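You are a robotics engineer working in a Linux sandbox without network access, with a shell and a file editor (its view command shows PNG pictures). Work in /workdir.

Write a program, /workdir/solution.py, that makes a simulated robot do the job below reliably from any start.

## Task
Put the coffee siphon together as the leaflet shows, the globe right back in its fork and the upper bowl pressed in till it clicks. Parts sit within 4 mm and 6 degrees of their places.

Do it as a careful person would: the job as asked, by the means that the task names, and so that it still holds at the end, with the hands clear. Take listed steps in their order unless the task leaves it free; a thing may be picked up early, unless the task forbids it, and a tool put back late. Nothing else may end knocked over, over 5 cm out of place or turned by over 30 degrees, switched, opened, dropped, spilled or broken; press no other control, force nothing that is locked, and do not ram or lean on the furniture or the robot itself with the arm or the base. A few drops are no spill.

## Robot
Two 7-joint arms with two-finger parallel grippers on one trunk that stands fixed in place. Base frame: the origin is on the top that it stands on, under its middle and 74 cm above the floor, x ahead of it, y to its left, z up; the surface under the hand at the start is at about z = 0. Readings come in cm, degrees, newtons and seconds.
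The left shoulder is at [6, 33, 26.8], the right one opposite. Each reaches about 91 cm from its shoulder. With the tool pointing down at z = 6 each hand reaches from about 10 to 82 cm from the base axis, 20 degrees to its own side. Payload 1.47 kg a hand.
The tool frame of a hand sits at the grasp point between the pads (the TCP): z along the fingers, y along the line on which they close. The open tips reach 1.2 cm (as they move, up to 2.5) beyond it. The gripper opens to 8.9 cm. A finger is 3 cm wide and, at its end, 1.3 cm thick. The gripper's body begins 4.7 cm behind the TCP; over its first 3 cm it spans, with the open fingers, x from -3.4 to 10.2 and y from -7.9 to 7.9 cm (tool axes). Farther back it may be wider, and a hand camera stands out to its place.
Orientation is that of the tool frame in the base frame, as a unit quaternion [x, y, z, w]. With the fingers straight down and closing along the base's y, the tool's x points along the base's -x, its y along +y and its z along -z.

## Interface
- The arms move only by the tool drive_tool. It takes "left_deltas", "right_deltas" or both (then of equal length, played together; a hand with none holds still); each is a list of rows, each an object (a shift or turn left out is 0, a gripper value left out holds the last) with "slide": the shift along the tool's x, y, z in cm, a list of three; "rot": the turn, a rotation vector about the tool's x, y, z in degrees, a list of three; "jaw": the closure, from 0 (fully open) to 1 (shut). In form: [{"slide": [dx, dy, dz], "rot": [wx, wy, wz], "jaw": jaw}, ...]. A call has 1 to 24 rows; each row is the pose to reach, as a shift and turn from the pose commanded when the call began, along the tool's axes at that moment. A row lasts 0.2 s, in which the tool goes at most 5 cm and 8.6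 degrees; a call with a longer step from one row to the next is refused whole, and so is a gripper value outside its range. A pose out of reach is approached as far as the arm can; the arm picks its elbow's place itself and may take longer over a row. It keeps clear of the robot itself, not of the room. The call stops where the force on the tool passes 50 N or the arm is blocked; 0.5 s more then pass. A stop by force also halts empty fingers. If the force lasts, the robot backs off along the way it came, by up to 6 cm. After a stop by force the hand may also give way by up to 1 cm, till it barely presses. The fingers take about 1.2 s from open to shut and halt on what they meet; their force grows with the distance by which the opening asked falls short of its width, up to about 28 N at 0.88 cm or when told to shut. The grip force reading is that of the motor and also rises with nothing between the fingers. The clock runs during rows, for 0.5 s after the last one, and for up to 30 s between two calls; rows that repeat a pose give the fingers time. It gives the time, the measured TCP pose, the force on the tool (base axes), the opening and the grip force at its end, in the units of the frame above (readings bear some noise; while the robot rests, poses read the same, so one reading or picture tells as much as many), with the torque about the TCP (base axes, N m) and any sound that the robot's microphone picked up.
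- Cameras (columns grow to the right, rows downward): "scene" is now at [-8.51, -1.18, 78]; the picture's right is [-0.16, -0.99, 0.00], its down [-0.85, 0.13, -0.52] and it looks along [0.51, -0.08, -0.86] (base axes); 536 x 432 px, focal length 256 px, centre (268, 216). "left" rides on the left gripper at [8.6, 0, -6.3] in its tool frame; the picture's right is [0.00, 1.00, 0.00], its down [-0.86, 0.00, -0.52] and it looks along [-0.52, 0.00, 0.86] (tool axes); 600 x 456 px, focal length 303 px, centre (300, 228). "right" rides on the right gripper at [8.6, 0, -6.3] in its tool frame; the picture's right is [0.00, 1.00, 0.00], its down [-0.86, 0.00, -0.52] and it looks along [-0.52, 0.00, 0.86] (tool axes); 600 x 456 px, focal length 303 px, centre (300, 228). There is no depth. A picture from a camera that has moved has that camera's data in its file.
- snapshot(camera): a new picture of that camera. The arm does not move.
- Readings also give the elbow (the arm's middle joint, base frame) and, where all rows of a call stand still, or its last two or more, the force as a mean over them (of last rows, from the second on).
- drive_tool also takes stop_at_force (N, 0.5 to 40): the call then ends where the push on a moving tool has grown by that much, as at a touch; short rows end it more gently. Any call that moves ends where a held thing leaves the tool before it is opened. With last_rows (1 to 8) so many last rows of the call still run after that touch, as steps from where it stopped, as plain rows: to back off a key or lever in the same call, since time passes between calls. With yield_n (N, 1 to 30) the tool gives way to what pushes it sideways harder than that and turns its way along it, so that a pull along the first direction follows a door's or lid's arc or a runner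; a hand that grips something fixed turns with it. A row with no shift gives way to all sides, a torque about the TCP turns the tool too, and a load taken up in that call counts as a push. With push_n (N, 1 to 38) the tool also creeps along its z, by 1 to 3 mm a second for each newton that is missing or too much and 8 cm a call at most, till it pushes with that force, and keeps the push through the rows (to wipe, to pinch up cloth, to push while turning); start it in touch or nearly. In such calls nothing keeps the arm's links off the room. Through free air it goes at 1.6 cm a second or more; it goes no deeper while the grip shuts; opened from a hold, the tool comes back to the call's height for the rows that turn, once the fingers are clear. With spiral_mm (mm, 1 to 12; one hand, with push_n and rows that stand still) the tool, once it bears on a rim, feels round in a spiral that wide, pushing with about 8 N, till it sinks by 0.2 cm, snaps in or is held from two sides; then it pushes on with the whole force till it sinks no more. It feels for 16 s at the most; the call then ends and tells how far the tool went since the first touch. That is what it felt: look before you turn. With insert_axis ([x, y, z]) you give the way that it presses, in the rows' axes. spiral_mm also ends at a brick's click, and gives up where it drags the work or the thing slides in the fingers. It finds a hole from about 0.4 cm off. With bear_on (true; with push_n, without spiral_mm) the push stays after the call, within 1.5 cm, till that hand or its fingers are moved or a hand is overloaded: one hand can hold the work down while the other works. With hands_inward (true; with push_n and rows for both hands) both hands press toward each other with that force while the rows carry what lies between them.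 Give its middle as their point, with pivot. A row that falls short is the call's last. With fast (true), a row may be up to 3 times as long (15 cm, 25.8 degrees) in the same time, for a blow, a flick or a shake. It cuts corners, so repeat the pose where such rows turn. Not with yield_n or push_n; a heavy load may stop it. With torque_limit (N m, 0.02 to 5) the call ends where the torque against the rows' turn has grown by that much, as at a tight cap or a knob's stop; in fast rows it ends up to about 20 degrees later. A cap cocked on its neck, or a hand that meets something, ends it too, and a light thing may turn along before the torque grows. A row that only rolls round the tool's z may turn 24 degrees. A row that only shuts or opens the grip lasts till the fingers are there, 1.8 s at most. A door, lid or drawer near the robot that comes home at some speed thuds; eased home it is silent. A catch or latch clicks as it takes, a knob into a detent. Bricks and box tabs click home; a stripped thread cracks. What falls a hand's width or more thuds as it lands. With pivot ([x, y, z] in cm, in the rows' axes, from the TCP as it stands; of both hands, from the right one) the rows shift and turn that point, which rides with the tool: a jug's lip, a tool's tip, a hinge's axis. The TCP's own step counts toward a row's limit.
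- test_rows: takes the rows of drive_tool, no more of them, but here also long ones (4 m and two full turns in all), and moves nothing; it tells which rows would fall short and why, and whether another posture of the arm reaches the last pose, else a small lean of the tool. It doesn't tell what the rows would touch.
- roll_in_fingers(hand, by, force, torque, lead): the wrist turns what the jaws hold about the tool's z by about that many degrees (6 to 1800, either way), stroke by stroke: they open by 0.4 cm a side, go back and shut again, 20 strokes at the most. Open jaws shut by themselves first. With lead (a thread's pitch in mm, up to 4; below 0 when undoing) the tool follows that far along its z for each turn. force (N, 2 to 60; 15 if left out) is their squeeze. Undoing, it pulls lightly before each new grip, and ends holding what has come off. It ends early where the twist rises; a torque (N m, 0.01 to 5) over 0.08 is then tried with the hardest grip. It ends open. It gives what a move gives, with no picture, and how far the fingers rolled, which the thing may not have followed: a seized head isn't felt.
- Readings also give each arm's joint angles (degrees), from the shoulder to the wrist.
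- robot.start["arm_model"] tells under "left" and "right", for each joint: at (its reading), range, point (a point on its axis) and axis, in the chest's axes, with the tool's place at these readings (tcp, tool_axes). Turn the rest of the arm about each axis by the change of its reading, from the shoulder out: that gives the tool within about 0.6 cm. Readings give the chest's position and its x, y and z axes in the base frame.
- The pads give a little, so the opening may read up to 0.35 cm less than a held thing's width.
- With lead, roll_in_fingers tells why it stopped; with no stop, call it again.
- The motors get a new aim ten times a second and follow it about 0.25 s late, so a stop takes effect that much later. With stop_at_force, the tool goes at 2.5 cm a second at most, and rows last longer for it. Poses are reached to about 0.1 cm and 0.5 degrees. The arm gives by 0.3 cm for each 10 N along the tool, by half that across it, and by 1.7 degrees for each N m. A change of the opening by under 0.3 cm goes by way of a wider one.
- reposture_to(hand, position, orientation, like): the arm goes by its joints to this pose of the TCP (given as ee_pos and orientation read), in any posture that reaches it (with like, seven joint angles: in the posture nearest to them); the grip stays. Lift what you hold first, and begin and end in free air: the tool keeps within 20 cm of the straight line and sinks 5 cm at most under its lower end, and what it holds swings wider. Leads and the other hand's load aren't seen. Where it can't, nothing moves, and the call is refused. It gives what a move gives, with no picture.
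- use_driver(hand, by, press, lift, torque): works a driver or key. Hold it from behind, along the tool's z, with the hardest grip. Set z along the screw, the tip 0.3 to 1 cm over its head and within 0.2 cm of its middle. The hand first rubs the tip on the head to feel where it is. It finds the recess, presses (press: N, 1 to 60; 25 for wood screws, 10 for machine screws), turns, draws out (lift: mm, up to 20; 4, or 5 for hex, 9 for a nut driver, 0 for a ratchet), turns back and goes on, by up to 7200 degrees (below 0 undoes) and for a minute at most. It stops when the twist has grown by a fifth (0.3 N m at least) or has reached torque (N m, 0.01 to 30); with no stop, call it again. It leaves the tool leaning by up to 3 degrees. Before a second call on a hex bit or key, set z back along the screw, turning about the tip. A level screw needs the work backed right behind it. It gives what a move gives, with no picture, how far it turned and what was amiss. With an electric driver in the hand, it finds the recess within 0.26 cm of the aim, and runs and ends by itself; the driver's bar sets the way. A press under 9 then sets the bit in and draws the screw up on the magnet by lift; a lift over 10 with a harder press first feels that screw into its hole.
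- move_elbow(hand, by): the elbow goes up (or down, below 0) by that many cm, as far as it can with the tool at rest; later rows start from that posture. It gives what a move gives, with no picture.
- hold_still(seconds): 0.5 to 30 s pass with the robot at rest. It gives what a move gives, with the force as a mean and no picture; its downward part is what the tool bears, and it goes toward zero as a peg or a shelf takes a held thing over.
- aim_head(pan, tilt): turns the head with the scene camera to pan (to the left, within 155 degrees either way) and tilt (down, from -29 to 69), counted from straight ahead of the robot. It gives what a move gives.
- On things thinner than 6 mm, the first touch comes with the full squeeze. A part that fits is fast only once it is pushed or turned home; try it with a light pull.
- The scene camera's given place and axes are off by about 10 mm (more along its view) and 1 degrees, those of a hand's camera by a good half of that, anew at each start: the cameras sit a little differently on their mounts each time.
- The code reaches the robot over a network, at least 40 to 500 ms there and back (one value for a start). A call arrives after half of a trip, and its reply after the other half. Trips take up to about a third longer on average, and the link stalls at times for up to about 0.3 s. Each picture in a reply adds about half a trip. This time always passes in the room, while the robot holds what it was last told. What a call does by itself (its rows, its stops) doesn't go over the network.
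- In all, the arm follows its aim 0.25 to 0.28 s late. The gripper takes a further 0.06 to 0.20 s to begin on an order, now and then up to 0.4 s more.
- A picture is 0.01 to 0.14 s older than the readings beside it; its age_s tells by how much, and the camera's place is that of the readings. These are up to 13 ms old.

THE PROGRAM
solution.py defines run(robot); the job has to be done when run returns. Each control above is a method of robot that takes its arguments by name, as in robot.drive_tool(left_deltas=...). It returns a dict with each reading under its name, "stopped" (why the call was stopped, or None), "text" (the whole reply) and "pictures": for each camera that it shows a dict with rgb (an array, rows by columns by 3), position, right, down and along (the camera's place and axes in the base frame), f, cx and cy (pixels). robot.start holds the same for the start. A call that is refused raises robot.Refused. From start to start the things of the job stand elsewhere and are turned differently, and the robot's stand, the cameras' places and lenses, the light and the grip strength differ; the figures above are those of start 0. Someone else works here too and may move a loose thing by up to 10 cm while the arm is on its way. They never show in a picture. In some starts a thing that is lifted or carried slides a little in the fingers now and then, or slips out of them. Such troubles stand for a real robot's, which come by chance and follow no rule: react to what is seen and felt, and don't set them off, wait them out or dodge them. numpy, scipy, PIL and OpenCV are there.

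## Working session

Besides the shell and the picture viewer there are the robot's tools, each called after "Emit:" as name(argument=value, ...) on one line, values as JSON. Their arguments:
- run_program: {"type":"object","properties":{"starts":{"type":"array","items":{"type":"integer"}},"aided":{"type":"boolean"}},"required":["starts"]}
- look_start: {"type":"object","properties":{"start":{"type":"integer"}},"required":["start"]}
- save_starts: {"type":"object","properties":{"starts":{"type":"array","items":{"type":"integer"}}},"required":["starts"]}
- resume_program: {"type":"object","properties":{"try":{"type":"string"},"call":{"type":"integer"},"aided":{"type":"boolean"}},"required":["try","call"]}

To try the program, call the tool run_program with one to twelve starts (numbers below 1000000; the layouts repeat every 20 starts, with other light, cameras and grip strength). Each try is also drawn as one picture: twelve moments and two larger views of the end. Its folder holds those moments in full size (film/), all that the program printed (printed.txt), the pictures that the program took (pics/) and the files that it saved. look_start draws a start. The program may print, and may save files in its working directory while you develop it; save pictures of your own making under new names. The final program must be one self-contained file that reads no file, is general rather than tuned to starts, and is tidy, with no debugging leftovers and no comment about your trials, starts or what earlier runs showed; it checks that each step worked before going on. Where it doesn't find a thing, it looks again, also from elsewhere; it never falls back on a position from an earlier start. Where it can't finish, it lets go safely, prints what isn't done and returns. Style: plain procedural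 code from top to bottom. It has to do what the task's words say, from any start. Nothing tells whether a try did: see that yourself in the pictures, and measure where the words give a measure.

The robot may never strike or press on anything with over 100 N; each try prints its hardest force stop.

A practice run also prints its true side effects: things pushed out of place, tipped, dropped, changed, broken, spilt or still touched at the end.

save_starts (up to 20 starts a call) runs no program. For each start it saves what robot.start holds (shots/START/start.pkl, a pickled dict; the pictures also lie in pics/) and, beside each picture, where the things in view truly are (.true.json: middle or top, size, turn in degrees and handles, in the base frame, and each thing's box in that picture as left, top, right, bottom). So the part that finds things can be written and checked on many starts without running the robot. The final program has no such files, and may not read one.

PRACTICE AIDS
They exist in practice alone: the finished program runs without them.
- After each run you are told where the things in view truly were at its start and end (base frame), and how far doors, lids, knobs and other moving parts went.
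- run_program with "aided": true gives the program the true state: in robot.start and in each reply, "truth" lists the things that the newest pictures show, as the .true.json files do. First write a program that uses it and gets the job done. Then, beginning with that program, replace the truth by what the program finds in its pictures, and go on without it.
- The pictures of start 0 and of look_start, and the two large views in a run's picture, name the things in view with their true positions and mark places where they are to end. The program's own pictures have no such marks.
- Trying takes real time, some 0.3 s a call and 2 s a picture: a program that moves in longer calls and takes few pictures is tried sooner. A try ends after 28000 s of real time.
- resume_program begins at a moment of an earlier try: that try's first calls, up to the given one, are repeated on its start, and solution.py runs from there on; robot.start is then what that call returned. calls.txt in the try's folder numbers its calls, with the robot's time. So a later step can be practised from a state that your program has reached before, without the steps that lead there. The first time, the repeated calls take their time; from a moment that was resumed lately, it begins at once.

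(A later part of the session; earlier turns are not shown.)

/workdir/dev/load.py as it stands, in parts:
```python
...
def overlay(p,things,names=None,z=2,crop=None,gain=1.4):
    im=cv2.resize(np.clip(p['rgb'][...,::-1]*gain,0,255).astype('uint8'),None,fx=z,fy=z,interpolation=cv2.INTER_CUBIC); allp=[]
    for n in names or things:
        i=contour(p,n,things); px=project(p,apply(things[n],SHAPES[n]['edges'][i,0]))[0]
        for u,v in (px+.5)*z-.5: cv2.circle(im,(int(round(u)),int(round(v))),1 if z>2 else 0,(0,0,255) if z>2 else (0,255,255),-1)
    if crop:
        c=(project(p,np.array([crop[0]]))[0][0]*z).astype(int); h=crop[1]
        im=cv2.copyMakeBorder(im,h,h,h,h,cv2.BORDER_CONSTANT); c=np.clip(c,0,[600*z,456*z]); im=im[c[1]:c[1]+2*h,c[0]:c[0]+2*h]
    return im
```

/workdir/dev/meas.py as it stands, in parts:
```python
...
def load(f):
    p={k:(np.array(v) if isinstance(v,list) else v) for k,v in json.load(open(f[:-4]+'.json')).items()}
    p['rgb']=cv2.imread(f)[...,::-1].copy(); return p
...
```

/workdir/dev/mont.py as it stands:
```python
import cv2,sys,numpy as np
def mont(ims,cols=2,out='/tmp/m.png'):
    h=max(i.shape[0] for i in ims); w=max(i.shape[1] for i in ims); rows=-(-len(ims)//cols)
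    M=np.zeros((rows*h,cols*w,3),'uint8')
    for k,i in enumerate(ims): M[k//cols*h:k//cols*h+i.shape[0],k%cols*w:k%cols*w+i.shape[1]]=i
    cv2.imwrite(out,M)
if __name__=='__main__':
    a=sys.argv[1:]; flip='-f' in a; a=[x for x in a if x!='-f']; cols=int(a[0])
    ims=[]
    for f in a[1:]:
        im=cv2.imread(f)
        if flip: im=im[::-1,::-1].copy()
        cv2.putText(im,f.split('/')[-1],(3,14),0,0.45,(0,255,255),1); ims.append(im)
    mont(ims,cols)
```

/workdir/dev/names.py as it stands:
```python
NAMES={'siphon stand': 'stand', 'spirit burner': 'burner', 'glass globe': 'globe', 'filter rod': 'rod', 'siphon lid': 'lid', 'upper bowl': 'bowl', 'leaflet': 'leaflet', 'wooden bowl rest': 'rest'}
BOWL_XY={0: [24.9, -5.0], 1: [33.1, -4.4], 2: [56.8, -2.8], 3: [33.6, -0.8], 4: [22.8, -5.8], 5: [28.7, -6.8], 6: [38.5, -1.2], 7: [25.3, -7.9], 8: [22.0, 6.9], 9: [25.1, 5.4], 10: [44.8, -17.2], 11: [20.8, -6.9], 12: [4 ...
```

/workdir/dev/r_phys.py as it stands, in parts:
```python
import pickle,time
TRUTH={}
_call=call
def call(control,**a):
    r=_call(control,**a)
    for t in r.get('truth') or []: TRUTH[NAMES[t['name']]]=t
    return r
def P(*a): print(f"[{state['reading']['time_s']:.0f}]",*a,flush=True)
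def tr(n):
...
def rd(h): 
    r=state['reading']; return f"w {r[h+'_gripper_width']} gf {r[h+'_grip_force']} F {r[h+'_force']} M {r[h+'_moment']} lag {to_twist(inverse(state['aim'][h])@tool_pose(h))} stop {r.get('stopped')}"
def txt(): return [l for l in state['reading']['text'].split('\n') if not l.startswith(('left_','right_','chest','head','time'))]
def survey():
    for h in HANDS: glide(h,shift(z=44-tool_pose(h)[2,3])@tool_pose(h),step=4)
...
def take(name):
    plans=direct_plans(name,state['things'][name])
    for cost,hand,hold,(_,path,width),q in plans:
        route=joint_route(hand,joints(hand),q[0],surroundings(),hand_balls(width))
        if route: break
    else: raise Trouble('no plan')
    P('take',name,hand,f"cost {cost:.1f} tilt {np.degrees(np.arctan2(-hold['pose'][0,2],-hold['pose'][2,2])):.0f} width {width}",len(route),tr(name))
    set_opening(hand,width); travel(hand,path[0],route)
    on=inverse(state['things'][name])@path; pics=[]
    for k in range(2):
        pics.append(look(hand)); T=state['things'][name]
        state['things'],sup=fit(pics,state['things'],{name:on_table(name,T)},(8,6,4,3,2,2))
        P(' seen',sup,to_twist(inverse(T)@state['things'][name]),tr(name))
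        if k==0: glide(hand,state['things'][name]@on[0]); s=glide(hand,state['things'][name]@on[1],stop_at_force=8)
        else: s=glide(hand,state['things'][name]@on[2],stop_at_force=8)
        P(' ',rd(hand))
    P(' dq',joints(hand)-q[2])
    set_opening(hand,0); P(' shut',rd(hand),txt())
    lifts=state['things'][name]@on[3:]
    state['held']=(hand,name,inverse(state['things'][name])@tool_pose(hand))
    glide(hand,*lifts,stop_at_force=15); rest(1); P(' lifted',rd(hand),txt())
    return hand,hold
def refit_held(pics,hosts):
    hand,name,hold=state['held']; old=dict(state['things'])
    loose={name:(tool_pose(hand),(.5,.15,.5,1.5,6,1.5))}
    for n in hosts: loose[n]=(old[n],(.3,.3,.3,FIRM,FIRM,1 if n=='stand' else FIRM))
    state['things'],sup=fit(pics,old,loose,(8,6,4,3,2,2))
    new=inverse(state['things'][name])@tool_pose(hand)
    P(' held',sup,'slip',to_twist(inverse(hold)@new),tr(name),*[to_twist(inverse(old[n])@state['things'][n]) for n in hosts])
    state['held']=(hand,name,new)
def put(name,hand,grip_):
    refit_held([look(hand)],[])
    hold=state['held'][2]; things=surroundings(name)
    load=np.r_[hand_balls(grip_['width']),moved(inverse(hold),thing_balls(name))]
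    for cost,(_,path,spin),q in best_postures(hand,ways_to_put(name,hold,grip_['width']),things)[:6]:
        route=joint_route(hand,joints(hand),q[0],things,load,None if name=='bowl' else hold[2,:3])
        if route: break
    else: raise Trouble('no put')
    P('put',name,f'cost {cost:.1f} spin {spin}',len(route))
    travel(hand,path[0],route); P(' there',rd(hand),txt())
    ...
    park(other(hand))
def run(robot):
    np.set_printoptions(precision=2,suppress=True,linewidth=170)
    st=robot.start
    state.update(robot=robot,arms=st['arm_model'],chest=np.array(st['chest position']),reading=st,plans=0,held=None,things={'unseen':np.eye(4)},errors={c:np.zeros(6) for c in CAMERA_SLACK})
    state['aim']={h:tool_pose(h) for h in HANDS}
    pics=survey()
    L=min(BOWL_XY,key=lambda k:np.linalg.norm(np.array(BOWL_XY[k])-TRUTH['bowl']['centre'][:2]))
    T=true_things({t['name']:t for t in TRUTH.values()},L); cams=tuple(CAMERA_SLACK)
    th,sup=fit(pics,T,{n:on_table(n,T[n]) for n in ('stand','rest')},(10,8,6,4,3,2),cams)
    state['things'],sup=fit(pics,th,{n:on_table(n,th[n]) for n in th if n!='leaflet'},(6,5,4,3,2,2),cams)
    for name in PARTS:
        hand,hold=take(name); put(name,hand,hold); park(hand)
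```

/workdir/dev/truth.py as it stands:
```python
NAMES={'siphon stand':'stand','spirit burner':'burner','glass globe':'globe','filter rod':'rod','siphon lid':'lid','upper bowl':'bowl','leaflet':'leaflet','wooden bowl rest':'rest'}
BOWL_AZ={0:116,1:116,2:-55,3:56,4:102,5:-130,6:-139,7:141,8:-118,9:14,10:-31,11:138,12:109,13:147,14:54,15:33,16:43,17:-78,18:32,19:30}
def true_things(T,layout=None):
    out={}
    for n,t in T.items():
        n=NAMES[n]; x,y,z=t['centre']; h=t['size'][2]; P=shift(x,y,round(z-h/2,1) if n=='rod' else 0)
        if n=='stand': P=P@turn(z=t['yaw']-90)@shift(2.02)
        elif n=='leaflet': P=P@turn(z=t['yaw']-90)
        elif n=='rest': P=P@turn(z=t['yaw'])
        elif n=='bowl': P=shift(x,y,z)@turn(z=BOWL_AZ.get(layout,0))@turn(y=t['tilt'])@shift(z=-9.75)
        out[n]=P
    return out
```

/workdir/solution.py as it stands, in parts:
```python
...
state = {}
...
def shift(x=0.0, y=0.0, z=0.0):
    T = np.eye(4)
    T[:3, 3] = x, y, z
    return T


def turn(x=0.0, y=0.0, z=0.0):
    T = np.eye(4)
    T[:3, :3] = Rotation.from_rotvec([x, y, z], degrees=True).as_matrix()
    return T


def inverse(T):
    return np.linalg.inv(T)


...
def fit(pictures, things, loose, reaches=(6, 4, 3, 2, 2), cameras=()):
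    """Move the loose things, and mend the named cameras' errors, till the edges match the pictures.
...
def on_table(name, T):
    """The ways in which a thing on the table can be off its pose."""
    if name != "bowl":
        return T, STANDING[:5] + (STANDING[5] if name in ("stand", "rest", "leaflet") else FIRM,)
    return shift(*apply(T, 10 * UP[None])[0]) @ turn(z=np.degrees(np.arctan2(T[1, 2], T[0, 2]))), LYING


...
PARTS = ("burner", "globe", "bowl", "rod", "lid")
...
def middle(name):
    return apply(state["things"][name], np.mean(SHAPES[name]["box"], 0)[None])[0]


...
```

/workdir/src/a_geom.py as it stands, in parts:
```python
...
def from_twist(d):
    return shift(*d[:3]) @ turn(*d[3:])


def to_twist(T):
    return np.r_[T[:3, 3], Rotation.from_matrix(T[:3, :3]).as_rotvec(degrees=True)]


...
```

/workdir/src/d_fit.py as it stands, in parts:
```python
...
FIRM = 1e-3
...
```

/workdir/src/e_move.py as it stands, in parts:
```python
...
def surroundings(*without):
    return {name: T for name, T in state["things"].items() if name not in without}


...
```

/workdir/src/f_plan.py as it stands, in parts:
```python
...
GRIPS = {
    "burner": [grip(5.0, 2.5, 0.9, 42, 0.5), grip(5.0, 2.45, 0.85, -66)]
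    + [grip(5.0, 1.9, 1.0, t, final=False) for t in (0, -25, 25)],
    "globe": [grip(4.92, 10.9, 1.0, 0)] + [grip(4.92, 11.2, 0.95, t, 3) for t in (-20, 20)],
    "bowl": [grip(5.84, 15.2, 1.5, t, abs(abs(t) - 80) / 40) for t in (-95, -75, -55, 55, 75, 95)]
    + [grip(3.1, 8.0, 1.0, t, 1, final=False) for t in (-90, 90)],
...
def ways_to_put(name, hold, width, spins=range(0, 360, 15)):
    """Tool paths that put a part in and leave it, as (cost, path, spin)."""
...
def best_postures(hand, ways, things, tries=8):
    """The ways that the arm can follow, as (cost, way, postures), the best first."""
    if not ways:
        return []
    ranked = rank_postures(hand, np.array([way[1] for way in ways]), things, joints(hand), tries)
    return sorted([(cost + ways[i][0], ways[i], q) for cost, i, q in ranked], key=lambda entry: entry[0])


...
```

View /workdir/runs/011_start2/film.png

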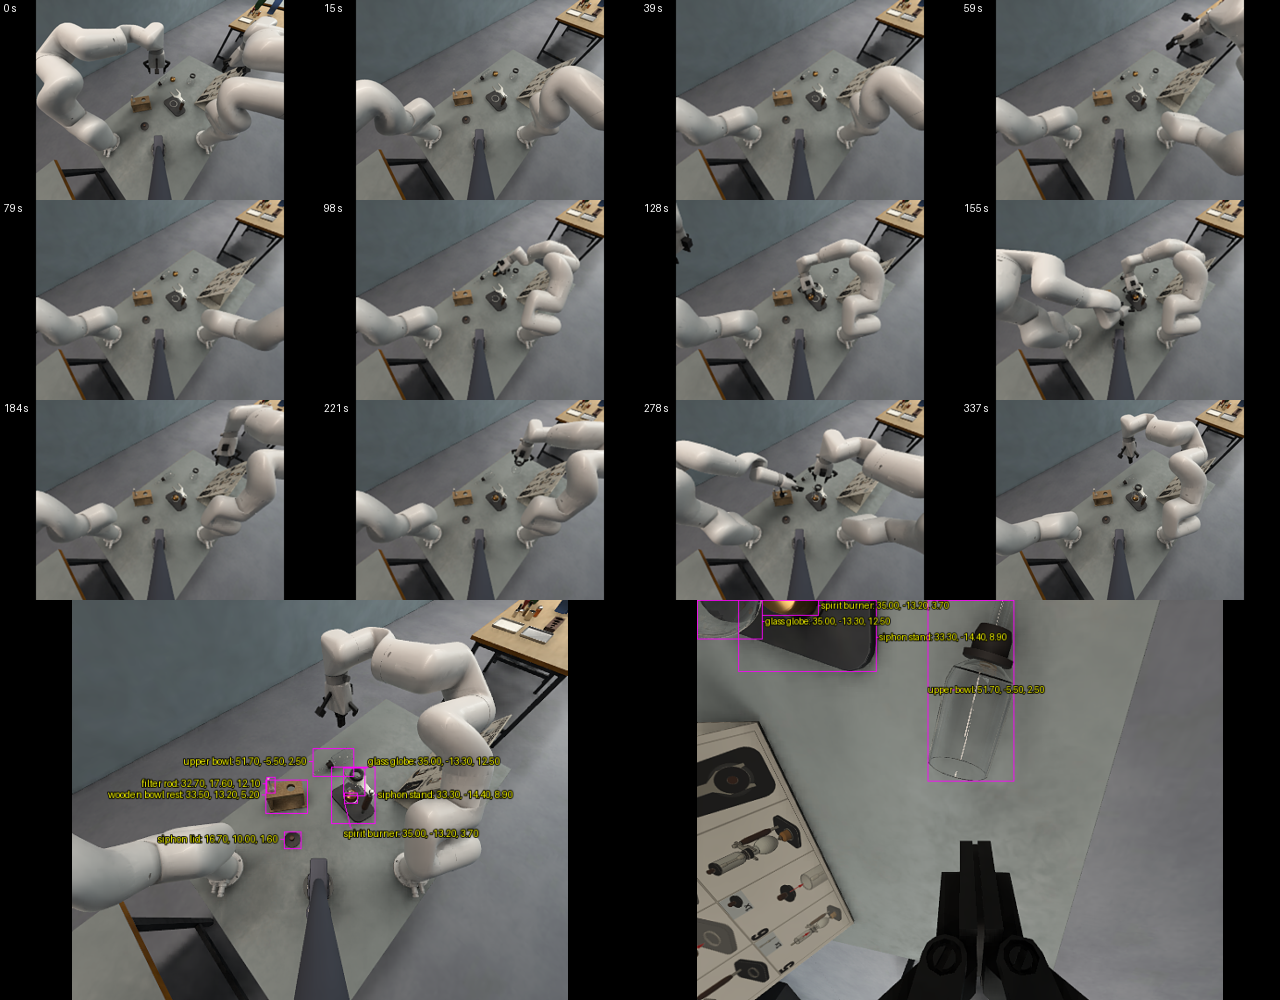

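```bash
cd /workdir; cut -c1-330 runs/011_start2/printed.txt | sed 's/np.float64//g; s/\["right joints allow[^]]*\]"\]//' | sed -n 33,36p; cd runs/011_start2/pics; python3 - <<'E'
import cv2,sys
sys.path.insert(0,'/workdir/dev')
from mont import mont
mont([cv2.resize(cv2.imread(f+'.png'),None,fx=.8,fy=.8,interpolation=cv2.INTER_AREA) for f in ('107_left','103_left','168_left','186_right','190_right','197_right')],3)
E
tail -12 ../calls.txt | cut -c1-200
```

```text
[266]  held {'globe': ((0.7412114885872252), 304), 'stand': ((0.60345725097283), 813)} slip [-0.14 -0.06  0.04 -0.54 -0.24 -0.02] globe err [ 0.16 -0.07  0.15] tilt 0.6/1 [-0.02 -0.04 -0.01 -0.   -0.   -0.35]
[271]  down w 4.93 gf 26.5 F [-0.4, 0.9, 0.3] M [-0.04, 0.03, -0.02] lag [ 0.  0.  0.  0. -0.  0.] stop stopped in row 4 (right hand): the force on the tool changed by as much as was asked; the commanded pose now lies on the row's line, as far along as the tool got ["right joints allow a turn about the tool's z of: [170.0, -230.
[271]  dq [-1.55  0.33  1.44 -1.02 -0.02  1.31  0.54]
[274]  open w 5.79 gf 0.0 F [0.6, 1.0, 0.0] M [0.01, 0.02, 0.04] lag [ 0.   -0.    0.01  0.   -0.    0.  ] stop None 
153 315.7 s snapshot
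154 318.0 s drive_tool
155 320.6 s drive_tool
156 322.1 s hold_still
157 322.6 s snapshot
158 324.8 s drive_tool
159 327.1 s drive_tool
160 329.2 s drive_tool
161 331.2 s hold_still
162 332.7 s hold_still
163 333.1 s snapshot
164 337.0 s reposture_to
```

View /tmp/m.png

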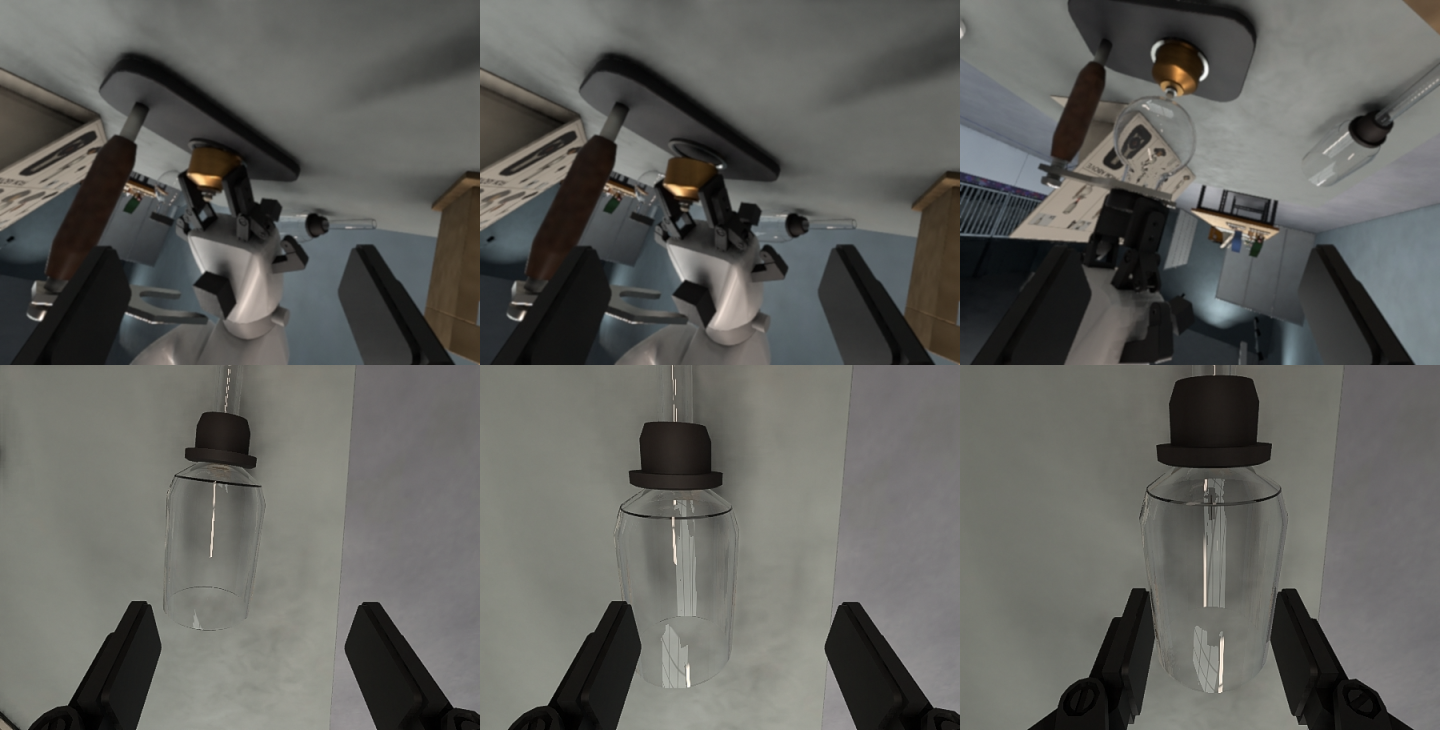

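```bash
cd /workdir; python3 - <<'E'
p='dev/r_phys.py'; s=open(p).read()
s=s.replace('''        P(' seen',sup''','''        if sup[name][0]<.4:
            P(' LOW',sup,TRUTH[name]['centre'],TRUTH[name]['yaw']); best=None
            for a in (-10,0,10):
                d=np.array(TRUTH[name]['centre'])-middle(name); c=shift(*middle(name)); T2=shift(*d)@c@turn(z=a)@inverse(c)@T
                r=fit(pics[-1:],{**state['things'],name:T2},{name:on_table(name,T2)},(12,8,6,4,3,2,2))
                if not best or r[1][name][0]>best[1][name][0]: best=r
            state['things'],sup=best
        P(' seen',sup''')
s=s.replace('''def txt(): return [l for l in state['reading']['text'].split('\\n') if not l.startswith(('left_','right_','chest','head','time'))]''','''def txt(): return [l for l in state['reading']['text'].split('\\n') if not l.startswith(('left_','right_','chest','head','time','left joints','right joints','stopped'))]''')
s=s.replace("stop {r.get('stopped')}","stop {str(r.get('stopped'))[:50]}")
s=s.replace('''    r=_call(control,**a)
''','''    r=_call(control,**a); N[0]+=1
''').replace("TRUTH={}","TRUTH={};N=[0]")
s=s.replace('''    for name in PARTS:
        hand,hold=take''','''    for name in PARTS:
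        P('CHECKPOINT',N[0],name,TRUTH['bowl']['centre']); pickle.dump({k:v for k,v in state.items() if k!='robot'},open(f'state_{name}.pkl','wb'))
        hand,hold=take''')
s=s.replace("np.set_printoptions(precision=2,suppress=True,linewidth=170)","np.set_printoptions(precision=2,suppress=True,linewidth=170,legacy='1.25')")
open(p,'w').write(s)
E
cat src/[a-z]_*.py dev/names.py dev/truth.py dev/r_phys.py > solution.py; python3 -c "import solution"
```

```text
(no output)
```

Emit:
run_program(starts=[17], aided=true)

```text
start 17: the program crashed; ended at 107 s after 54 calls; force stops 0; side effects: sy burner is still touched; picture: runs/012_start17/film.png
truly, at the start (base frame, cm): siphon stand middle [33.0, -18.0, 8.9], turned 169.0 degrees; spirit burner middle [60.4, -25.8, 2.3], turned -74.0 degrees; glass globe middle [47.7, -30.3, 5.6], turned -61.0 degrees; filter rod middle [16.1, 4.3, 12.1], turned 149.0 degrees; siphon lid middle [43.4, 5.0, 1.6], turned -141.0 degrees; upper bowl middle [52.3, 0.5, 2.5], turned 12.0 degrees; leaflet middle [38.4, -56.5, 13.3], turned 134.0 degrees; wooden bowl rest middle [19.9, 2.0, 5.2], turned 149.0 degrees
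truly, at the end (base frame, cm): siphon stand middle [33.0, -18.0, 8.9], turned 169.0 degrees; spirit burner middle [60.4, -25.8, 10.3], turned -74.0 degrees; glass globe middle [47.7, -30.3, 5.6], turned -61.0 degrees; filter rod middle [16.1, 4.3, 12.1], turned 149.0 degrees; siphon lid middle [43.4, 5.0, 1.6], turned -141.0 degrees; upper bowl middle [52.3, 0.5, 2.5], turned 12.0 degrees; leaflet middle [38.4, -56.5, 13.3], turned 134.0 degrees
[71] CHECKPOINT 39 burner [52.3, 0.5, 2.5]
[71] take burner right cost 5.1 tilt 42 width 7.6 2 burner err [-0.05  0.02 -0.  ] tilt 0.0/0
[86]  seen {'burner': (0.64126505061147, 115)} [ 0.06  0.06 -0.   -0.    0.   -0.  ] burner err [ 0.02  0.09 -0.  ] tilt 0.0/0
[90]   w 7.63 gf 0.1 F [0.2, 0.4, -0.7] M [0.01, -0.03, -0.01] lag [-0.08  0.09 -0.1  -0.   -0.1   0.  ] stop None
[92]  seen {'burner': (0.6654028103935842, 229)} [ 0.    0.02 -0.   -0.    0.   -0.  ] burner err [ 0.02  0.1  -0.  ] tilt 0.0/0
[95]   w 7.63 gf 0.0 F [0.0, -0.8, 0.4] M [0.02, 0.04, 0.02] lag [ 0.03  0.05 -0.08  0.06 -0.1   0.15] stop None
[95]  dq [-1.91 -0.64  2.37  0.13 -1.24 -1.06  0.48]
[97]  shut w 4.87 gf 27.5 F [-0.2, -0.1, 0.4] M [0.04, 0.01, -0.01] lag [ 0.03  0.03 -0.15  0.06 -0.1   0.15] stop None []
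[104]  lifted w 4.87 gf 26.9 F [0.6, 0.4, -0.2] M [-0.01, -0.02, -0.03] lag [-0.    0.03 -0.14  0.06 -0.1   0.15] stop None []
[106]  held {'burner': (0.8771112561123948, 74)} slip [ 0.1  -0.01 -0.11 -0.01 -3.71 -0.01] burner err [ 0.    0.2  -0.07] tilt 3.7/0
Traceback (most recent call last):
  File "solution.py", line 1065, in run
    hand,hold=take(name); put(name,hand,hold); park(hand)
                          ~~~^^^^^^^^^^^^^^^^
  File "solution.py", line 1025, in put
    else: raise Trouble('no put')
          ^^^^^^^^^^^^^^^^^^^^^^^
<run_path>.Trouble: no put
```

```bash
cd /workdir; ls runs/012_start17/pics | tail -9 | tr '\n' ' '; cat > dev/rp.py <<'E'
def file_pic(path):
    j=json.load(open(path+'.json')); rgb=cv2.imread(path+'.png')[...,::-1].copy()
    pose=shift(*j['position']); pose[:3,:3]=Rotation.from_matrix(np.array([j['right'],j['down'],j['along']]).T).as_matrix()
    return dict(camera=path.split('_')[-1],pose=pose,f=j['f'],centre=np.array([j['cx'],j['cy']])-.5,rgb=rgb,image=cv2.GaussianBlur(rgb.astype('float32'),(0,0),.6),hiding=np.zeros((0,4)))
E
cat runs/012_start17/pics/063_right.json 2>/dev/null | head -c 600
```

```text
040_right.png 047_right.json 047_right.png 055_right.json 055_right.png 060_right.json 060_right.png 068_right.json 068_right.png 
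```

```bash
cd /workdir; cat runs/012_start17/pics/068_right.json | head -c 700; echo; cat > /tmp/v.py <<'E'
exec(open('/workdir/dev/load.py').read()); exec(open('/workdir/dev/rp.py').read())
state.update(pickle.load(open('runs/012_start17/state_burner.pkl','rb')))
th=state['things']; ims=[]
for f,dz in (('055',0),('060',0),('068',8)):
    p=file_pic(f'runs/012_start17/pics/{f}_right'); t={'burner':shift(.06,.08,dz)@th['burner']}
    t,sup=fit([p],t,{'burner':(t['burner'],(1,1,.2,FIRM,FIRM,FIRM))}); print(sup,t['burner'][:3,3])
    ims.append(overlay(p,t,z=3,crop=(t['burner'][:3,3]+[0,0,2.2],250),gain=2))
mont(ims,3)
E
python3 /tmp/v.py
```

```text
{"position": [60.37, -37.28, 10.5], "right": [-1.0, 0.0017, 0.0004], "down": [0.0009, 0.288, 0.9576], "along": [0.0015, 0.9576, -0.288], "f": 303.0, "cx": 300.0, "cy": 228.0, "age_s": 0.115}
{'burner': (np.float64(0.7199848524160244), 115)} [ 60.42 -25.51  -0.13]
{'burner': (np.float64(0.6584422804981181), 114)} [ 60.43 -25.45  -0.1 ]
{'burner': (np.float64(0.7328407428688526), 82)} [ 60.37 -25.44   8.  ]
```

View /tmp/m.png

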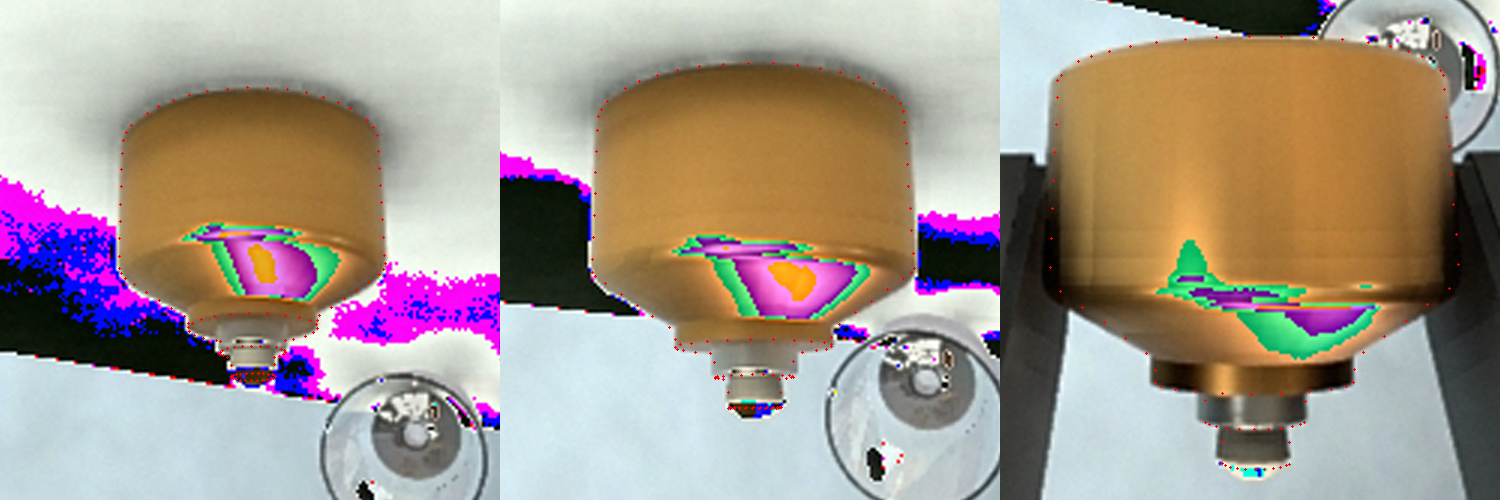

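```bash
cd /workdir; python3 - <<'E'
p='dev/r_phys.py'; s=open(p).read()
s=s.replace("(.5,.15,.5,1.5,6,1.5)","(.3,.1,.3,.2,.2 if name in('burner','lid') else 2,.2)")
s=s.replace("def P(*a)","""LOG=[]
_look=look
def look(c):
    p=_look(c); q=dict(p); q['image']=None; q['rgb']=LAST[0]['pictures'][c]['rgb']; LOG.append(dict(pic=q,things=dict(state['things']),truth=dict(TRUTH),held=state['held'],errors=dict(state['errors']),reading={k:v for k,v in state['reading'].items() if k not in('pictures','text')})); return p
def P(*a)""")
s=s.replace("N[0]+=1","N[0]+=1; LAST[0]=r").replace("N=[0]","N=[0];LAST=[0]")
s=s.replace("def run(robot):","""def run(robot):
    try: run2(robot)
    finally: pickle.dump(LOG,open('log.pkl','wb'))
def run2(robot):""")
open(p,'w').write(s)
p='dev/load.py'; s=open(p).read()
s=s.replace("p['rgb'][...,::-1]*gain","p['rgb'][...,::-1]*float(gain)")
s+='''
def load_log(d):
    L=pickle.load(open(d+'/log.pkl','rb'))
    for l in L: l['pic']['image']=cv2.GaussianBlur(l['pic']['rgb'].astype('float32'),(0,0),.6)
    state['errors']=dict(L[-1]['errors']); return L
'''
open(p,'w').write(s)
E
cat src/[a-z]_*.py dev/names.py dev/truth.py dev/r_phys.py > solution.py; python3 -c "import solution"
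```

```text
(no output)
```

Emit:
run_program(starts=[17], aided=true)

```text
start 17: the program crashed; ended at 109 s after 54 calls; force stops 0; side effects: sy burner is still touched; picture: runs/013_start17/film.png
truly, at the start (base frame, cm): siphon stand middle [33.0, -18.0, 8.9], turned 169.0 degrees; spirit burner middle [60.4, -25.8, 2.3], turned -74.0 degrees; glass globe middle [47.7, -30.3, 5.6], turned -61.0 degrees; filter rod middle [16.1, 4.3, 12.1], turned 149.0 degrees; siphon lid middle [43.4, 5.0, 1.6], turned -141.0 degrees; upper bowl middle [52.3, 0.5, 2.5], turned 12.0 degrees; leaflet middle [38.4, -56.5, 13.3], turned 134.0 degrees; wooden bowl rest middle [19.9, 2.0, 5.2], turned 149.0 degrees
truly, at the end (base frame, cm): siphon stand middle [33.0, -18.0, 8.9], turned 169.0 degrees; spirit burner middle [60.4, -25.8, 10.3], turned -74.0 degrees; glass globe middle [47.7, -30.3, 5.6], turned -61.0 degrees; filter rod middle [16.1, 4.3, 12.1], turned 149.0 degrees; siphon lid middle [43.4, 5.0, 1.6], turned -141.0 degrees; upper bowl middle [52.3, 0.5, 2.5], turned 12.0 degrees; leaflet middle [38.4, -56.5, 13.3], turned 134.0 degrees
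[71] CHECKPOINT 39 burner [52.3, 0.5, 2.5]
[71] take burner right cost 5.2 tilt 42 width 7.6 2 burner err [-0.05 -0.01 -0.  ] tilt 0.0/0
[87]  seen {'burner': (0.6610746236468644, 115)} [ 0.03  0.14 -0.   -0.    0.    0.  ] burner err [-0.01  0.14 -0.  ] tilt 0.0/0
[92]   w 7.63 gf 0.0 F [0.0, -0.2, -0.1] M [0.03, 0.01, -0.02] lag [-0.    0.05 -0.11 -0.06 -0.1  -0.15] stop None
[94]  seen {'burner': (0.6805829418727842, 229)} [ 0.    0.01  0.   -0.    0.   -0.  ] burner err [-0.01  0.14 -0.  ] tilt 0.0/0
[97]   w 7.63 gf 0.0 F [0.3, -0.1, -0.8] M [-0.01, 0.0, -0.01] lag [ 0.01  0.03 -0.1  -0.06 -0.1  -0.15] stop None
[97]  dq [-1.85 -0.66  2.42  0.09 -1.27 -1.09  0.46]
[99]  shut w 4.88 gf 27.4 F [0.0, 0.5, 0.0] M [0.01, -0.02, 0.01] lag [-0.01  0.03 -0.15 -0.1   0.01 -0.05] stop None []
[106]  lifted w 4.88 gf 27.5 F [-0.7, 0.4, -1.8] M [-0.02, 0.01, 0.02] lag [-0.05  0.03 -0.13 -0.1   0.01 -0.05] stop None []
[108]  held {'burner': (0.7841665216402434, 74)} slip [ 0.12 -0.02 -0.1   0.   -0.01 -0.  ] burner err [-0.04  0.34  0.01] tilt 0.0/0
Traceback (most recent call last):
  File "solution.py", line 1058, in run
    try: run2(robot)
         ~~~~^^^^^^^
  File "solution.py", line 1072, in run2
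    hand,hold=take(name); put(name,hand,hold); park(hand)
                          ~~~^^^^^^^^^^^^^^^^
  File "solution.py", line 1029, in put
    else: raise Trouble('no put')
          ^^^^^^^^^^^^^^^^^^^^^^^
<run_path>.Trouble: no put
```

```bash
cd /workdir; cat dev/t_dims.py | head -64 | cut -c1-220; cat > /tmp/v.py <<'E'
exec(open('/workdir/dev/load.py').read())
state.update(pickle.load(open('runs/013_start17/state_burner.pkl','rb')))
L=load_log('runs/013_start17'); l=L[-1]; state['reading']=l['reading']; state['things']=l['things']
hold=l['held'][2]@from_twist([.12,-.02,-.1,0,0,0]); print(to_twist(inverse(GRIPS['burner'][0]['pose'])@hold))
for h in (hold,l['held'][2],GRIPS['burner'][0]['pose']):
    W=ways_to_put('burner',h,5.0); print([(round(w[0],1),w[2]) for w in W],[(round(b[0],1),b[1][2]) for b in best_postures('right',W,surroundings('burner'))][:6])
E
python3 /tmp/v.py
```

```text
exec(open('/workdir/dev/load.py').read())
import re
# every number marked ~ is free
SRC=open('/workdir/dev/dims_src.txt').read()
nums=[float(x) for x in re.findall(r'~(-?[\d.]+)',SRC)]
def text(v,nd=None):
    it=iter(v); return re.sub(r'~(-?[\d.]+)',lambda m:(('~%.2f'%next(it)) if nd else '(%r)'%float(next(it))),SRC)
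_spread=spread; _df=distance_field; REC=[]; mode=['rec',0]
def spread(length,gap=0.35):
    if mode[0]=='rec': r=_spread(length,gap); REC.append(r); return r
    mode[1]+=1; return REC[mode[1]-1]
def build(v,rec):
    global distance_field
    if rec: REC.clear(); mode[0]='rec'; distance_field=_df
    else: mode[0]='play'; mode[1]=0; distance_field=lambda o:None
    g=dict(globals()); exec(text(v),g); return g['SHAPES']
sets=[]
for s in (2,13,16):
    D,pics=load_data(f'/workdir/runs/008_start{s}'); th,err=pickle.load(open(f'/tmp/fit{s}.pkl','rb'))
    sets.append(dict(pics=pics,th=th,err=err,tr=true_things(D['truth'],s),D=D))
v0=np.array(nums); v=v0.copy(); nv=len(v); cams=['scene','left','right']; names=list(sets[0]['th']); names.sort()
for it,reach in enumerate([4,3,2,2]):
    SHAPES=build(v,True); dP={n:[] for n in names}
    for k in range(nv):
        w=v.copy(); w[k]+=1e-5; Sh=build(w,False)
        for n in names:
            dP[n].append((Sh[n]['edges'][:,0]-SHAPES[n]['edges'][:,0])/1e-5 if Sh[n]['edges'].shape==SHAPES[n]['edges'].shape else 0*SHAPES[n]['edges'][:,0])
    dP={n:np.stack(dP[n],-1) for n in names}
    per=18+6*len(names)+6; N=nv+per*len(sets); Js=[];rs=[];ws=[]; prior=np.zeros(N); x0=np.zeros(N); prior[:nv]=1/0.25**2; x0[:nv]=v-v0
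    for si,S in enumerate(sets):
        state['errors']=S['err']; o=nv+per*si
        for ci,c in enumerate(cams): prior[o+6*ci:o+6*ci+6]=1; x0[o+6*ci:o+6*ci+6]=S['err'][c]
        prior[o+per-6:o+per]=1e10 if it<3 else 1
        for ni,n in enumerate(names):
            k=o+18+6*ni; F,sl=on_table(n,S['th'][n]); sl=np.array(sl,float)
            if n not in('bowl','stand'): sl[:2]=0.01; x0[k:k+2]=to_twist(inverse(S['tr'][n])@S['th'][n])[:2]
            prior[k:k+6]=1/sl**2
            for p in S['pics'][1:]:
                idx=contour(p,n,S['th'])
                if not len(idx): continue
                off,cl,sh,pull,pts,loc=find_edges(p,n,S['th'][n],idx,reach)
                gw=pull@camera_pose(p)[:3,:3].T; g=gw@F[:3,:3]; J=np.zeros((len(idx),N),'f4')
                J[:,:nv]=np.einsum('ni,nik->nk',gw@S['th'][n][:3,:3],dP[n][idx])
                J[:,k:k+6]=np.c_[g,np.radians(np.cross(apply(inverse(F),pts),g))]
                ci=cams.index(p['camera']); J[:,o+6*ci:o+6*ci+6]=-np.c_[pull,np.radians(np.cross(loc,pull))]
                u=loc[:,:2]/loc[:,2:]; rad=np.sum(pull[:,:2]*u,1)*loc[:,2]
                J[:,o+per-6+2*ci]=rad; J[:,o+per-5+2*ci]=rad*np.sum(u*u,1)
                Js.append(J);rs.append(off);ws.append(cl*sh)
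    J=np.concatenate(Js);r=np.concatenate(rs);w=np.concatenate(ws); st=np.zeros(N)
    for sc in np.geomspace(reach/2,0.7,4):
        W=J.T*(w/(1+((r-J@st)/sc)**2)**2/(2*sc)**2).astype('f4'); st=np.linalg.solve((W@J).astype(float)+np.diag(prior),W@r-prior*x0)
    print(it,np.average(np.minimum(abs(r-J@st),1),weights=w),[st[nv+per*(i+1)-4:nv+per*(i+1)]*100 for i in range(3)])
    del J,W,Js
    if it==3: break
    v+=st[:nv]
    for si,S in enumerate(sets):
        o=nv+per*si
        for ci,c in enumerate(cams): S['err'][c]=S['err'][c]+st[o+6*ci:o+6*ci+6]
        for ni,n in enumerate(names):
            F=on_table(n,S['th'][n])[0]; S['th'][n]=F@from_twist(st[o+18+6*ni:o+24+6*ni])@inverse(F)@S['th'][n]
print(text(v,2)); open('/workdir/dev/dims_out.txt','w').write(text(v,2))
for s,S in zip((2,13,16),sets):
    print({n:to_twist(inverse(S['tr'][n])@S['th'][n])[[0,1,5]] for n in names}, apply(S['th']['bowl'],np.array([[0,0,9.75]])),angle_between(S['th']['bowl'][:3,2],UP))
    pickle.dump((S['th'],S['err']),open(f'/tmp/fit{s}.pkl','wb'))
[-0.76  1.16  0.53 60.12 -0.03 66.83]
[] []
[] []
[(np.float64(1.2), 0), (np.float64(1.6), 90), (np.float64(2.0), 105), (np.float64(1.6), 270)] [(np.float64(2.2), 0), (np.float64(2.2), 0), (np.float64(2.2), 0), (np.float64(2.2), 0), (np.float64(2.3), 270), (np.float64(2.3), 270)]
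```

```bash
cd /workdir; cat >> src/f_plan.py <<'E'


def hold_on(T, tool):
    """The tool's pose on a part, with the part's frame spun about its axis as in the grips."""
    hold = inverse(T) @ tool
    return turn(z=-np.degrees(np.arctan2(hold[0, 1], -hold[1, 1]))) @ hold
E
sed -i "s/state\['held'\]=(hand,name,inverse(state\['things'\]\[name\])@tool_pose(hand))/state['held']=(hand,name,hold_on(state['things'][name],tool_pose(hand)))/; s/refit_held(\[look(hand)\],\[\])/look(hand)/" dev/r_phys.py
cat src/[a-z]_*.py dev/names.py dev/truth.py dev/r_phys.py > solution.py; python3 -c "import solution"
```

```text
(no output)
```

Emit:
run_program(starts=[17], aided=true)

```text
start 17: the program ran to its end; ended at 599 s after 302 calls; force stops 0; side effects: none; picture: runs/014_start17/film.png
truly, at the start (base frame, cm): siphon stand middle [33.0, -18.0, 8.9], turned 169.0 degrees; spirit burner middle [60.4, -25.8, 2.3], turned -74.0 degrees; glass globe middle [47.7, -30.3, 5.6], turned -61.0 degrees; filter rod middle [16.1, 4.3, 12.1], turned 149.0 degrees; siphon lid middle [43.4, 5.0, 1.6], turned -141.0 degrees; upper bowl middle [52.3, 0.5, 2.5], turned 12.0 degrees; leaflet middle [38.4, -56.5, 13.3], turned 134.0 degrees; wooden bowl rest middle [19.9, 2.0, 5.2], turned 149.0 degrees
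truly, at the end (base frame, cm): siphon stand middle [33.0, -17.9, 8.9], turned 169.0 degrees; spirit burner middle [33.4, -15.9, 3.7], turned 16.0 degrees; glass globe middle [48.3, -19.4, 3.6], turned 13.0 degrees; filter rod middle [31.4, -13.4, 22.3], turned -136.0 degrees; siphon lid middle [33.2, -15.0, 27.8], turned -151.0 degrees; upper bowl middle [34.0, -14.2, 16.3], turned -23.0 degrees; leaflet middle [38.4, -56.5, 13.3], turned 134.0 degrees
  0.08 -0.08 -0.  ] stop None []
[496]  out w 2.03 gf 0.0 F [0.3, -1.1, 0.4] M [-0.02, 0.0, -0.02] lag [ 0.01  0.03  0.11 -0.   -0.   -0.  ] stop None []
[500]  result {'rod': (0.29888440964735735, 64)} [-0.   -0.01 -0.01 -0.21  0.76 -0.  ] rod err [ 2.19 -2.13 -1.62] tilt 1.9/30 [31.4, -13.4, 22.3]
[505] CHECKPOINT 256 lid [34.0, -14.2, 16.3]
[505] take lid right cost 1.5 tilt -0 width 4.38 2 lid err [ 0.03 -0.01 -0.05] tilt 0.0/0
[520]  seen {'lid': (0.8015029995883842, 107)} [ 0.04 -0.01  0.   -0.   -0.   -0.  ] lid err [ 0.07 -0.02 -0.05] tilt 0.0/0
[524]   w 4.36 gf 0.1 F [0.2, 0.5, -0.3] M [0.01, -0.05, 0.01] lag [-0.04 -0.03  0.03  0.3  -0.17  0.26] stop None
[526]  seen {'lid': (0.7947245649715384, 216)} [ 0.01 -0.    0.   -0.   -0.   -0.  ] lid err [ 0.09 -0.02 -0.05] tilt 0.0/0
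[529]   w 4.36 gf 0.1 F [-0.1, -0.1, 0.5] M [-0.02, 0.01, 0.02] lag [-0.15  0.02 -0.02  0.2  -0.11  0.26] stop None
[529]  dq [-2.83  0.08  2.72 -0.35 -2.13  0.33  1.51]
[531]  shut w 1.88 gf 28.1 F [-0.1, 0.2, 0.3] M [-0.01, -0.01, 0.01] lag [-0.14  0.01  0.01  0.2  -0.11  0.26] stop None []
[538]  lifted w 1.88 gf 27.9 F [-0.1, 0.1, 0.3] M [-0.01, 0.0, -0.01] lag [-0.2   0.09  0.02  0.2  -0.11  0.26] stop None []
[539] put lid cost 0.4 spin 30 3
[545]  there w 1.88 gf 27.7 F [0.7, 0.1, -0.4] M [0.01, 0.0, 0.03] lag [-0.06  0.   -0.05 -0.15  0.14 -0.15] stop None []
[564]  held {'lid': (0.6830599777662796, 255), 'bowl': (0.25559242833762724, 610)} slip [-0.   -0.06  0.21  0.02  0.   -0.  ] lid err [0.01 0.04 0.15] tilt 1.0/2 [ 0.24  0.07  0.03 -0.    0.   -0.  ]
[567]  before w 1.88 gf 27.9 F [-0.2, 0.5, 0.5] M [-0.01, -0.01, 0.02] lag [-0.09  0.07 -0.02 -0.27  0.2  -0.15] stop None []
[571]  held {'lid': (0.6188317237838248, 162), 'bowl': (0.31117642516346034, 390)} slip [-0.04  0.01  0.02 -0.01 -0.    0.  ] lid err [-0.01  0.    0.18] tilt 1.0/2 [ 0.16  0.   -0.11 -0.    0.   -0.  ]
[576]  down w 1.88 gf 27.5 F [0.2, 0.3, -0.2] M [0.0, -0.02, 0.02] lag [-0.05  0.13  0.06 -0.16  0.14 -0.15] stop None [] [-0.04  0.14  0.46 -0.16  0.14 -0.15]
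[576]  dq [-2.34  0.45  1.95  1.07  1.09 -1.66 -0.95]
[580]  open w 2.55 gf 0.0 F [0.4, 0.0, 0.1] M [0.0, -0.01, -0.02] lag [-0.02  0.14  0.04 -0.08 -0.34 -0.08] stop None []
[583]  out w 2.55 gf 0.1 F [0.7, 0.1, 0.8] M [-0.03, -0.03, 0.0] lag [ 0.    0.1  -0.03 -0.03  0.16 -0.07] stop None []
[587]  result {'lid': (0.416490199751129, 232)} [ 0.12  0.21 -0.4  -4.14  0.42 -0.  ] lid err [0.06 0.13 0.5 ] tilt 4.9/14 [33.2, -15.0, 27.8]
```

```bash
cd /workdir; cut -c1-250 runs/014_start17/printed.txt | grep -v '^\[[0-9]*\]   w\| dq' | sed -n 6,28p
```

```text
[105]  lifted w 4.84 gf 25.8 F [-0.6, -0.6, -1.6] M [0.02, 0.01, -0.03] lag [-0.06  0.02 -0.12 -0.03 -0.14 -0.  ] stop None []
[107] put burner cost 2.2 spin 270 2
[110]  there w 4.84 gf 26.2 F [-0.6, -0.4, -0.6] M [0.02, 0.0, 0.03] lag [ 0.03 -0.03  0.01  0.07  0.28 -0.09] stop None []
[136]  held {'burner': (0.6586851498393684, 187), 'stand': (0.7027668245275887, 1219)} slip [-0.21  0.03 -0.07 -0.01  0.    0.01] burner err [ 0.1   0.06 -0.06] tilt 7.2/5 [-0.04 -0.03  0.02 -0.   -0.    0.11]
[141]  before w 4.84 gf 25.7 F [0.3, -0.1, 0.6] M [0.01, -0.02, 0.0] lag [-0.09 -0.09  0.04  0.07 -0.22  0.15] stop None []
[144]  held {'burner': (0.7534225373717675, 114), 'stand': (0.710423926510098, 719)} slip [ 0.    0.   -0.07 -0.   -0.01  0.  ] burner err [ 0.07  0.01 -0.  ] tilt 7.2/5 [ 0.08 -0.07  0.01 -0.    0.   -0.03]
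[149]  down w 4.84 gf 26.3 F [-0.2, 0.1, 0.0] M [0.01, -0.03, -0.01] lag [ 0.  0.  0.  0.  0. -0.] stop stopped in row 7 (right hand): the force on the to [] [ 0.07  0.04  0.12  0.06 -0.21  0.13]
[153]  open w 5.74 gf 0.0 F [-0.2, -0.1, 0.1] M [0.01, 0.01, 0.04] lag [ 0.04  0.03 -0.04  0.08  0.34 -0.17] stop None []
[157]  out w 5.74 gf 0.0 F [0.2, -0.5, 0.3] M [0.0, 0.0, 0.04] lag [ 0.02 -0.1  -0.08  0.   -0.    0.  ] stop None []
[160]  result {'burner': (0.7479159849722038, 153)} [ 0.02  0.04 -0.07  0.52  0.38 -0.  ] burner err [ 0.08 -0.02 -0.04] tilt 0.6/0 [33.4, -15.9, 3.7]
[175] CHECKPOINT 91 globe [52.3, 0.5, 2.5]
[175] take globe right cost 1.6 tilt -0 width 7.52 2 globe err [-0.03 -0.01  0.01] tilt 0.0/0
[188]  seen {'globe': (0.7088470235018625, 196)} [ 0.06  0.03  0.   -0.    0.   -0.  ] globe err [0.03 0.02 0.01] tilt 0.0/0
[195]  seen {'globe': (0.714445550680014, 401)} [ 0.01  0.    0.   -0.   -0.    0.  ] globe err [0.04 0.02 0.01] tilt 0.0/0
[200]  shut w 4.98 gf 26.9 F [0.9, 0.3, 0.7] M [-0.02, -0.02, 0.02] lag [ 0.01  0.02 -0.03 -0.11  0.11 -0.  ] stop None []
[207]  lifted w 0.0 gf 18.6 F [0.2, -0.2, -0.4] M [-0.03, 0.0, -0.02] lag [ 0.    0.   -0.01  0.   -0.   -0.  ] stop None []
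[208] put globe cost 0.7 spin 315 3
[215]  there w 0.0 gf 18.7 F [-0.4, 0.1, 0.0] M [0.01, 0.0, -0.02] lag [-0.01 -0.03  0.01  0.33 -0.05 -0.04] stop None []
[242]  held {'globe': (0.14017616526701734, 439), 'stand': (0.7458454802813761, 1475)} slip [-0.17  0.   -0.03 -0.    0.67  0.  ] globe err [-13.36  10.74   9.09] tilt 0.7/102 [-0.01  0.07 -0.01 -0.   -0.   -0.08]
[248]  before w 0.0 gf 18.2 F [-0.6, 0.0, 0.0] M [-0.01, -0.01, 0.0] lag [ 0.04 -0.04  0.04  0.09 -0.32  0.02] stop None []
[252]  held {'globe': (0.17719991796668777, 275), 'stand': (0.7891436240171327, 973)} slip [ 0.15  0.   -0.17 -0.01 -0.66  0.  ] globe err [-14.96   3.49   8.97] tilt 0.4/102 [ 0.03 -0.02  0.01 -0.   -0.   -0.07]
[256]  down w 0.0 gf 18.3 F [0.4, -0.5, 0.6] M [0.01, 0.0, -0.03] lag [ 0.01  0.03  0.08  0.1   0.35 -0.05] stop None [] [ 0.01  0.03  0.48  0.1   0.35 -0.05]
[260]  open w 5.77 gf 0.0 F [0.6, 0.2, -0.8] M [0.01, 0.03, -0.03] lag [ 0.02  0.05  0.08 -0.16  0.03 -0.16] stop None []
```

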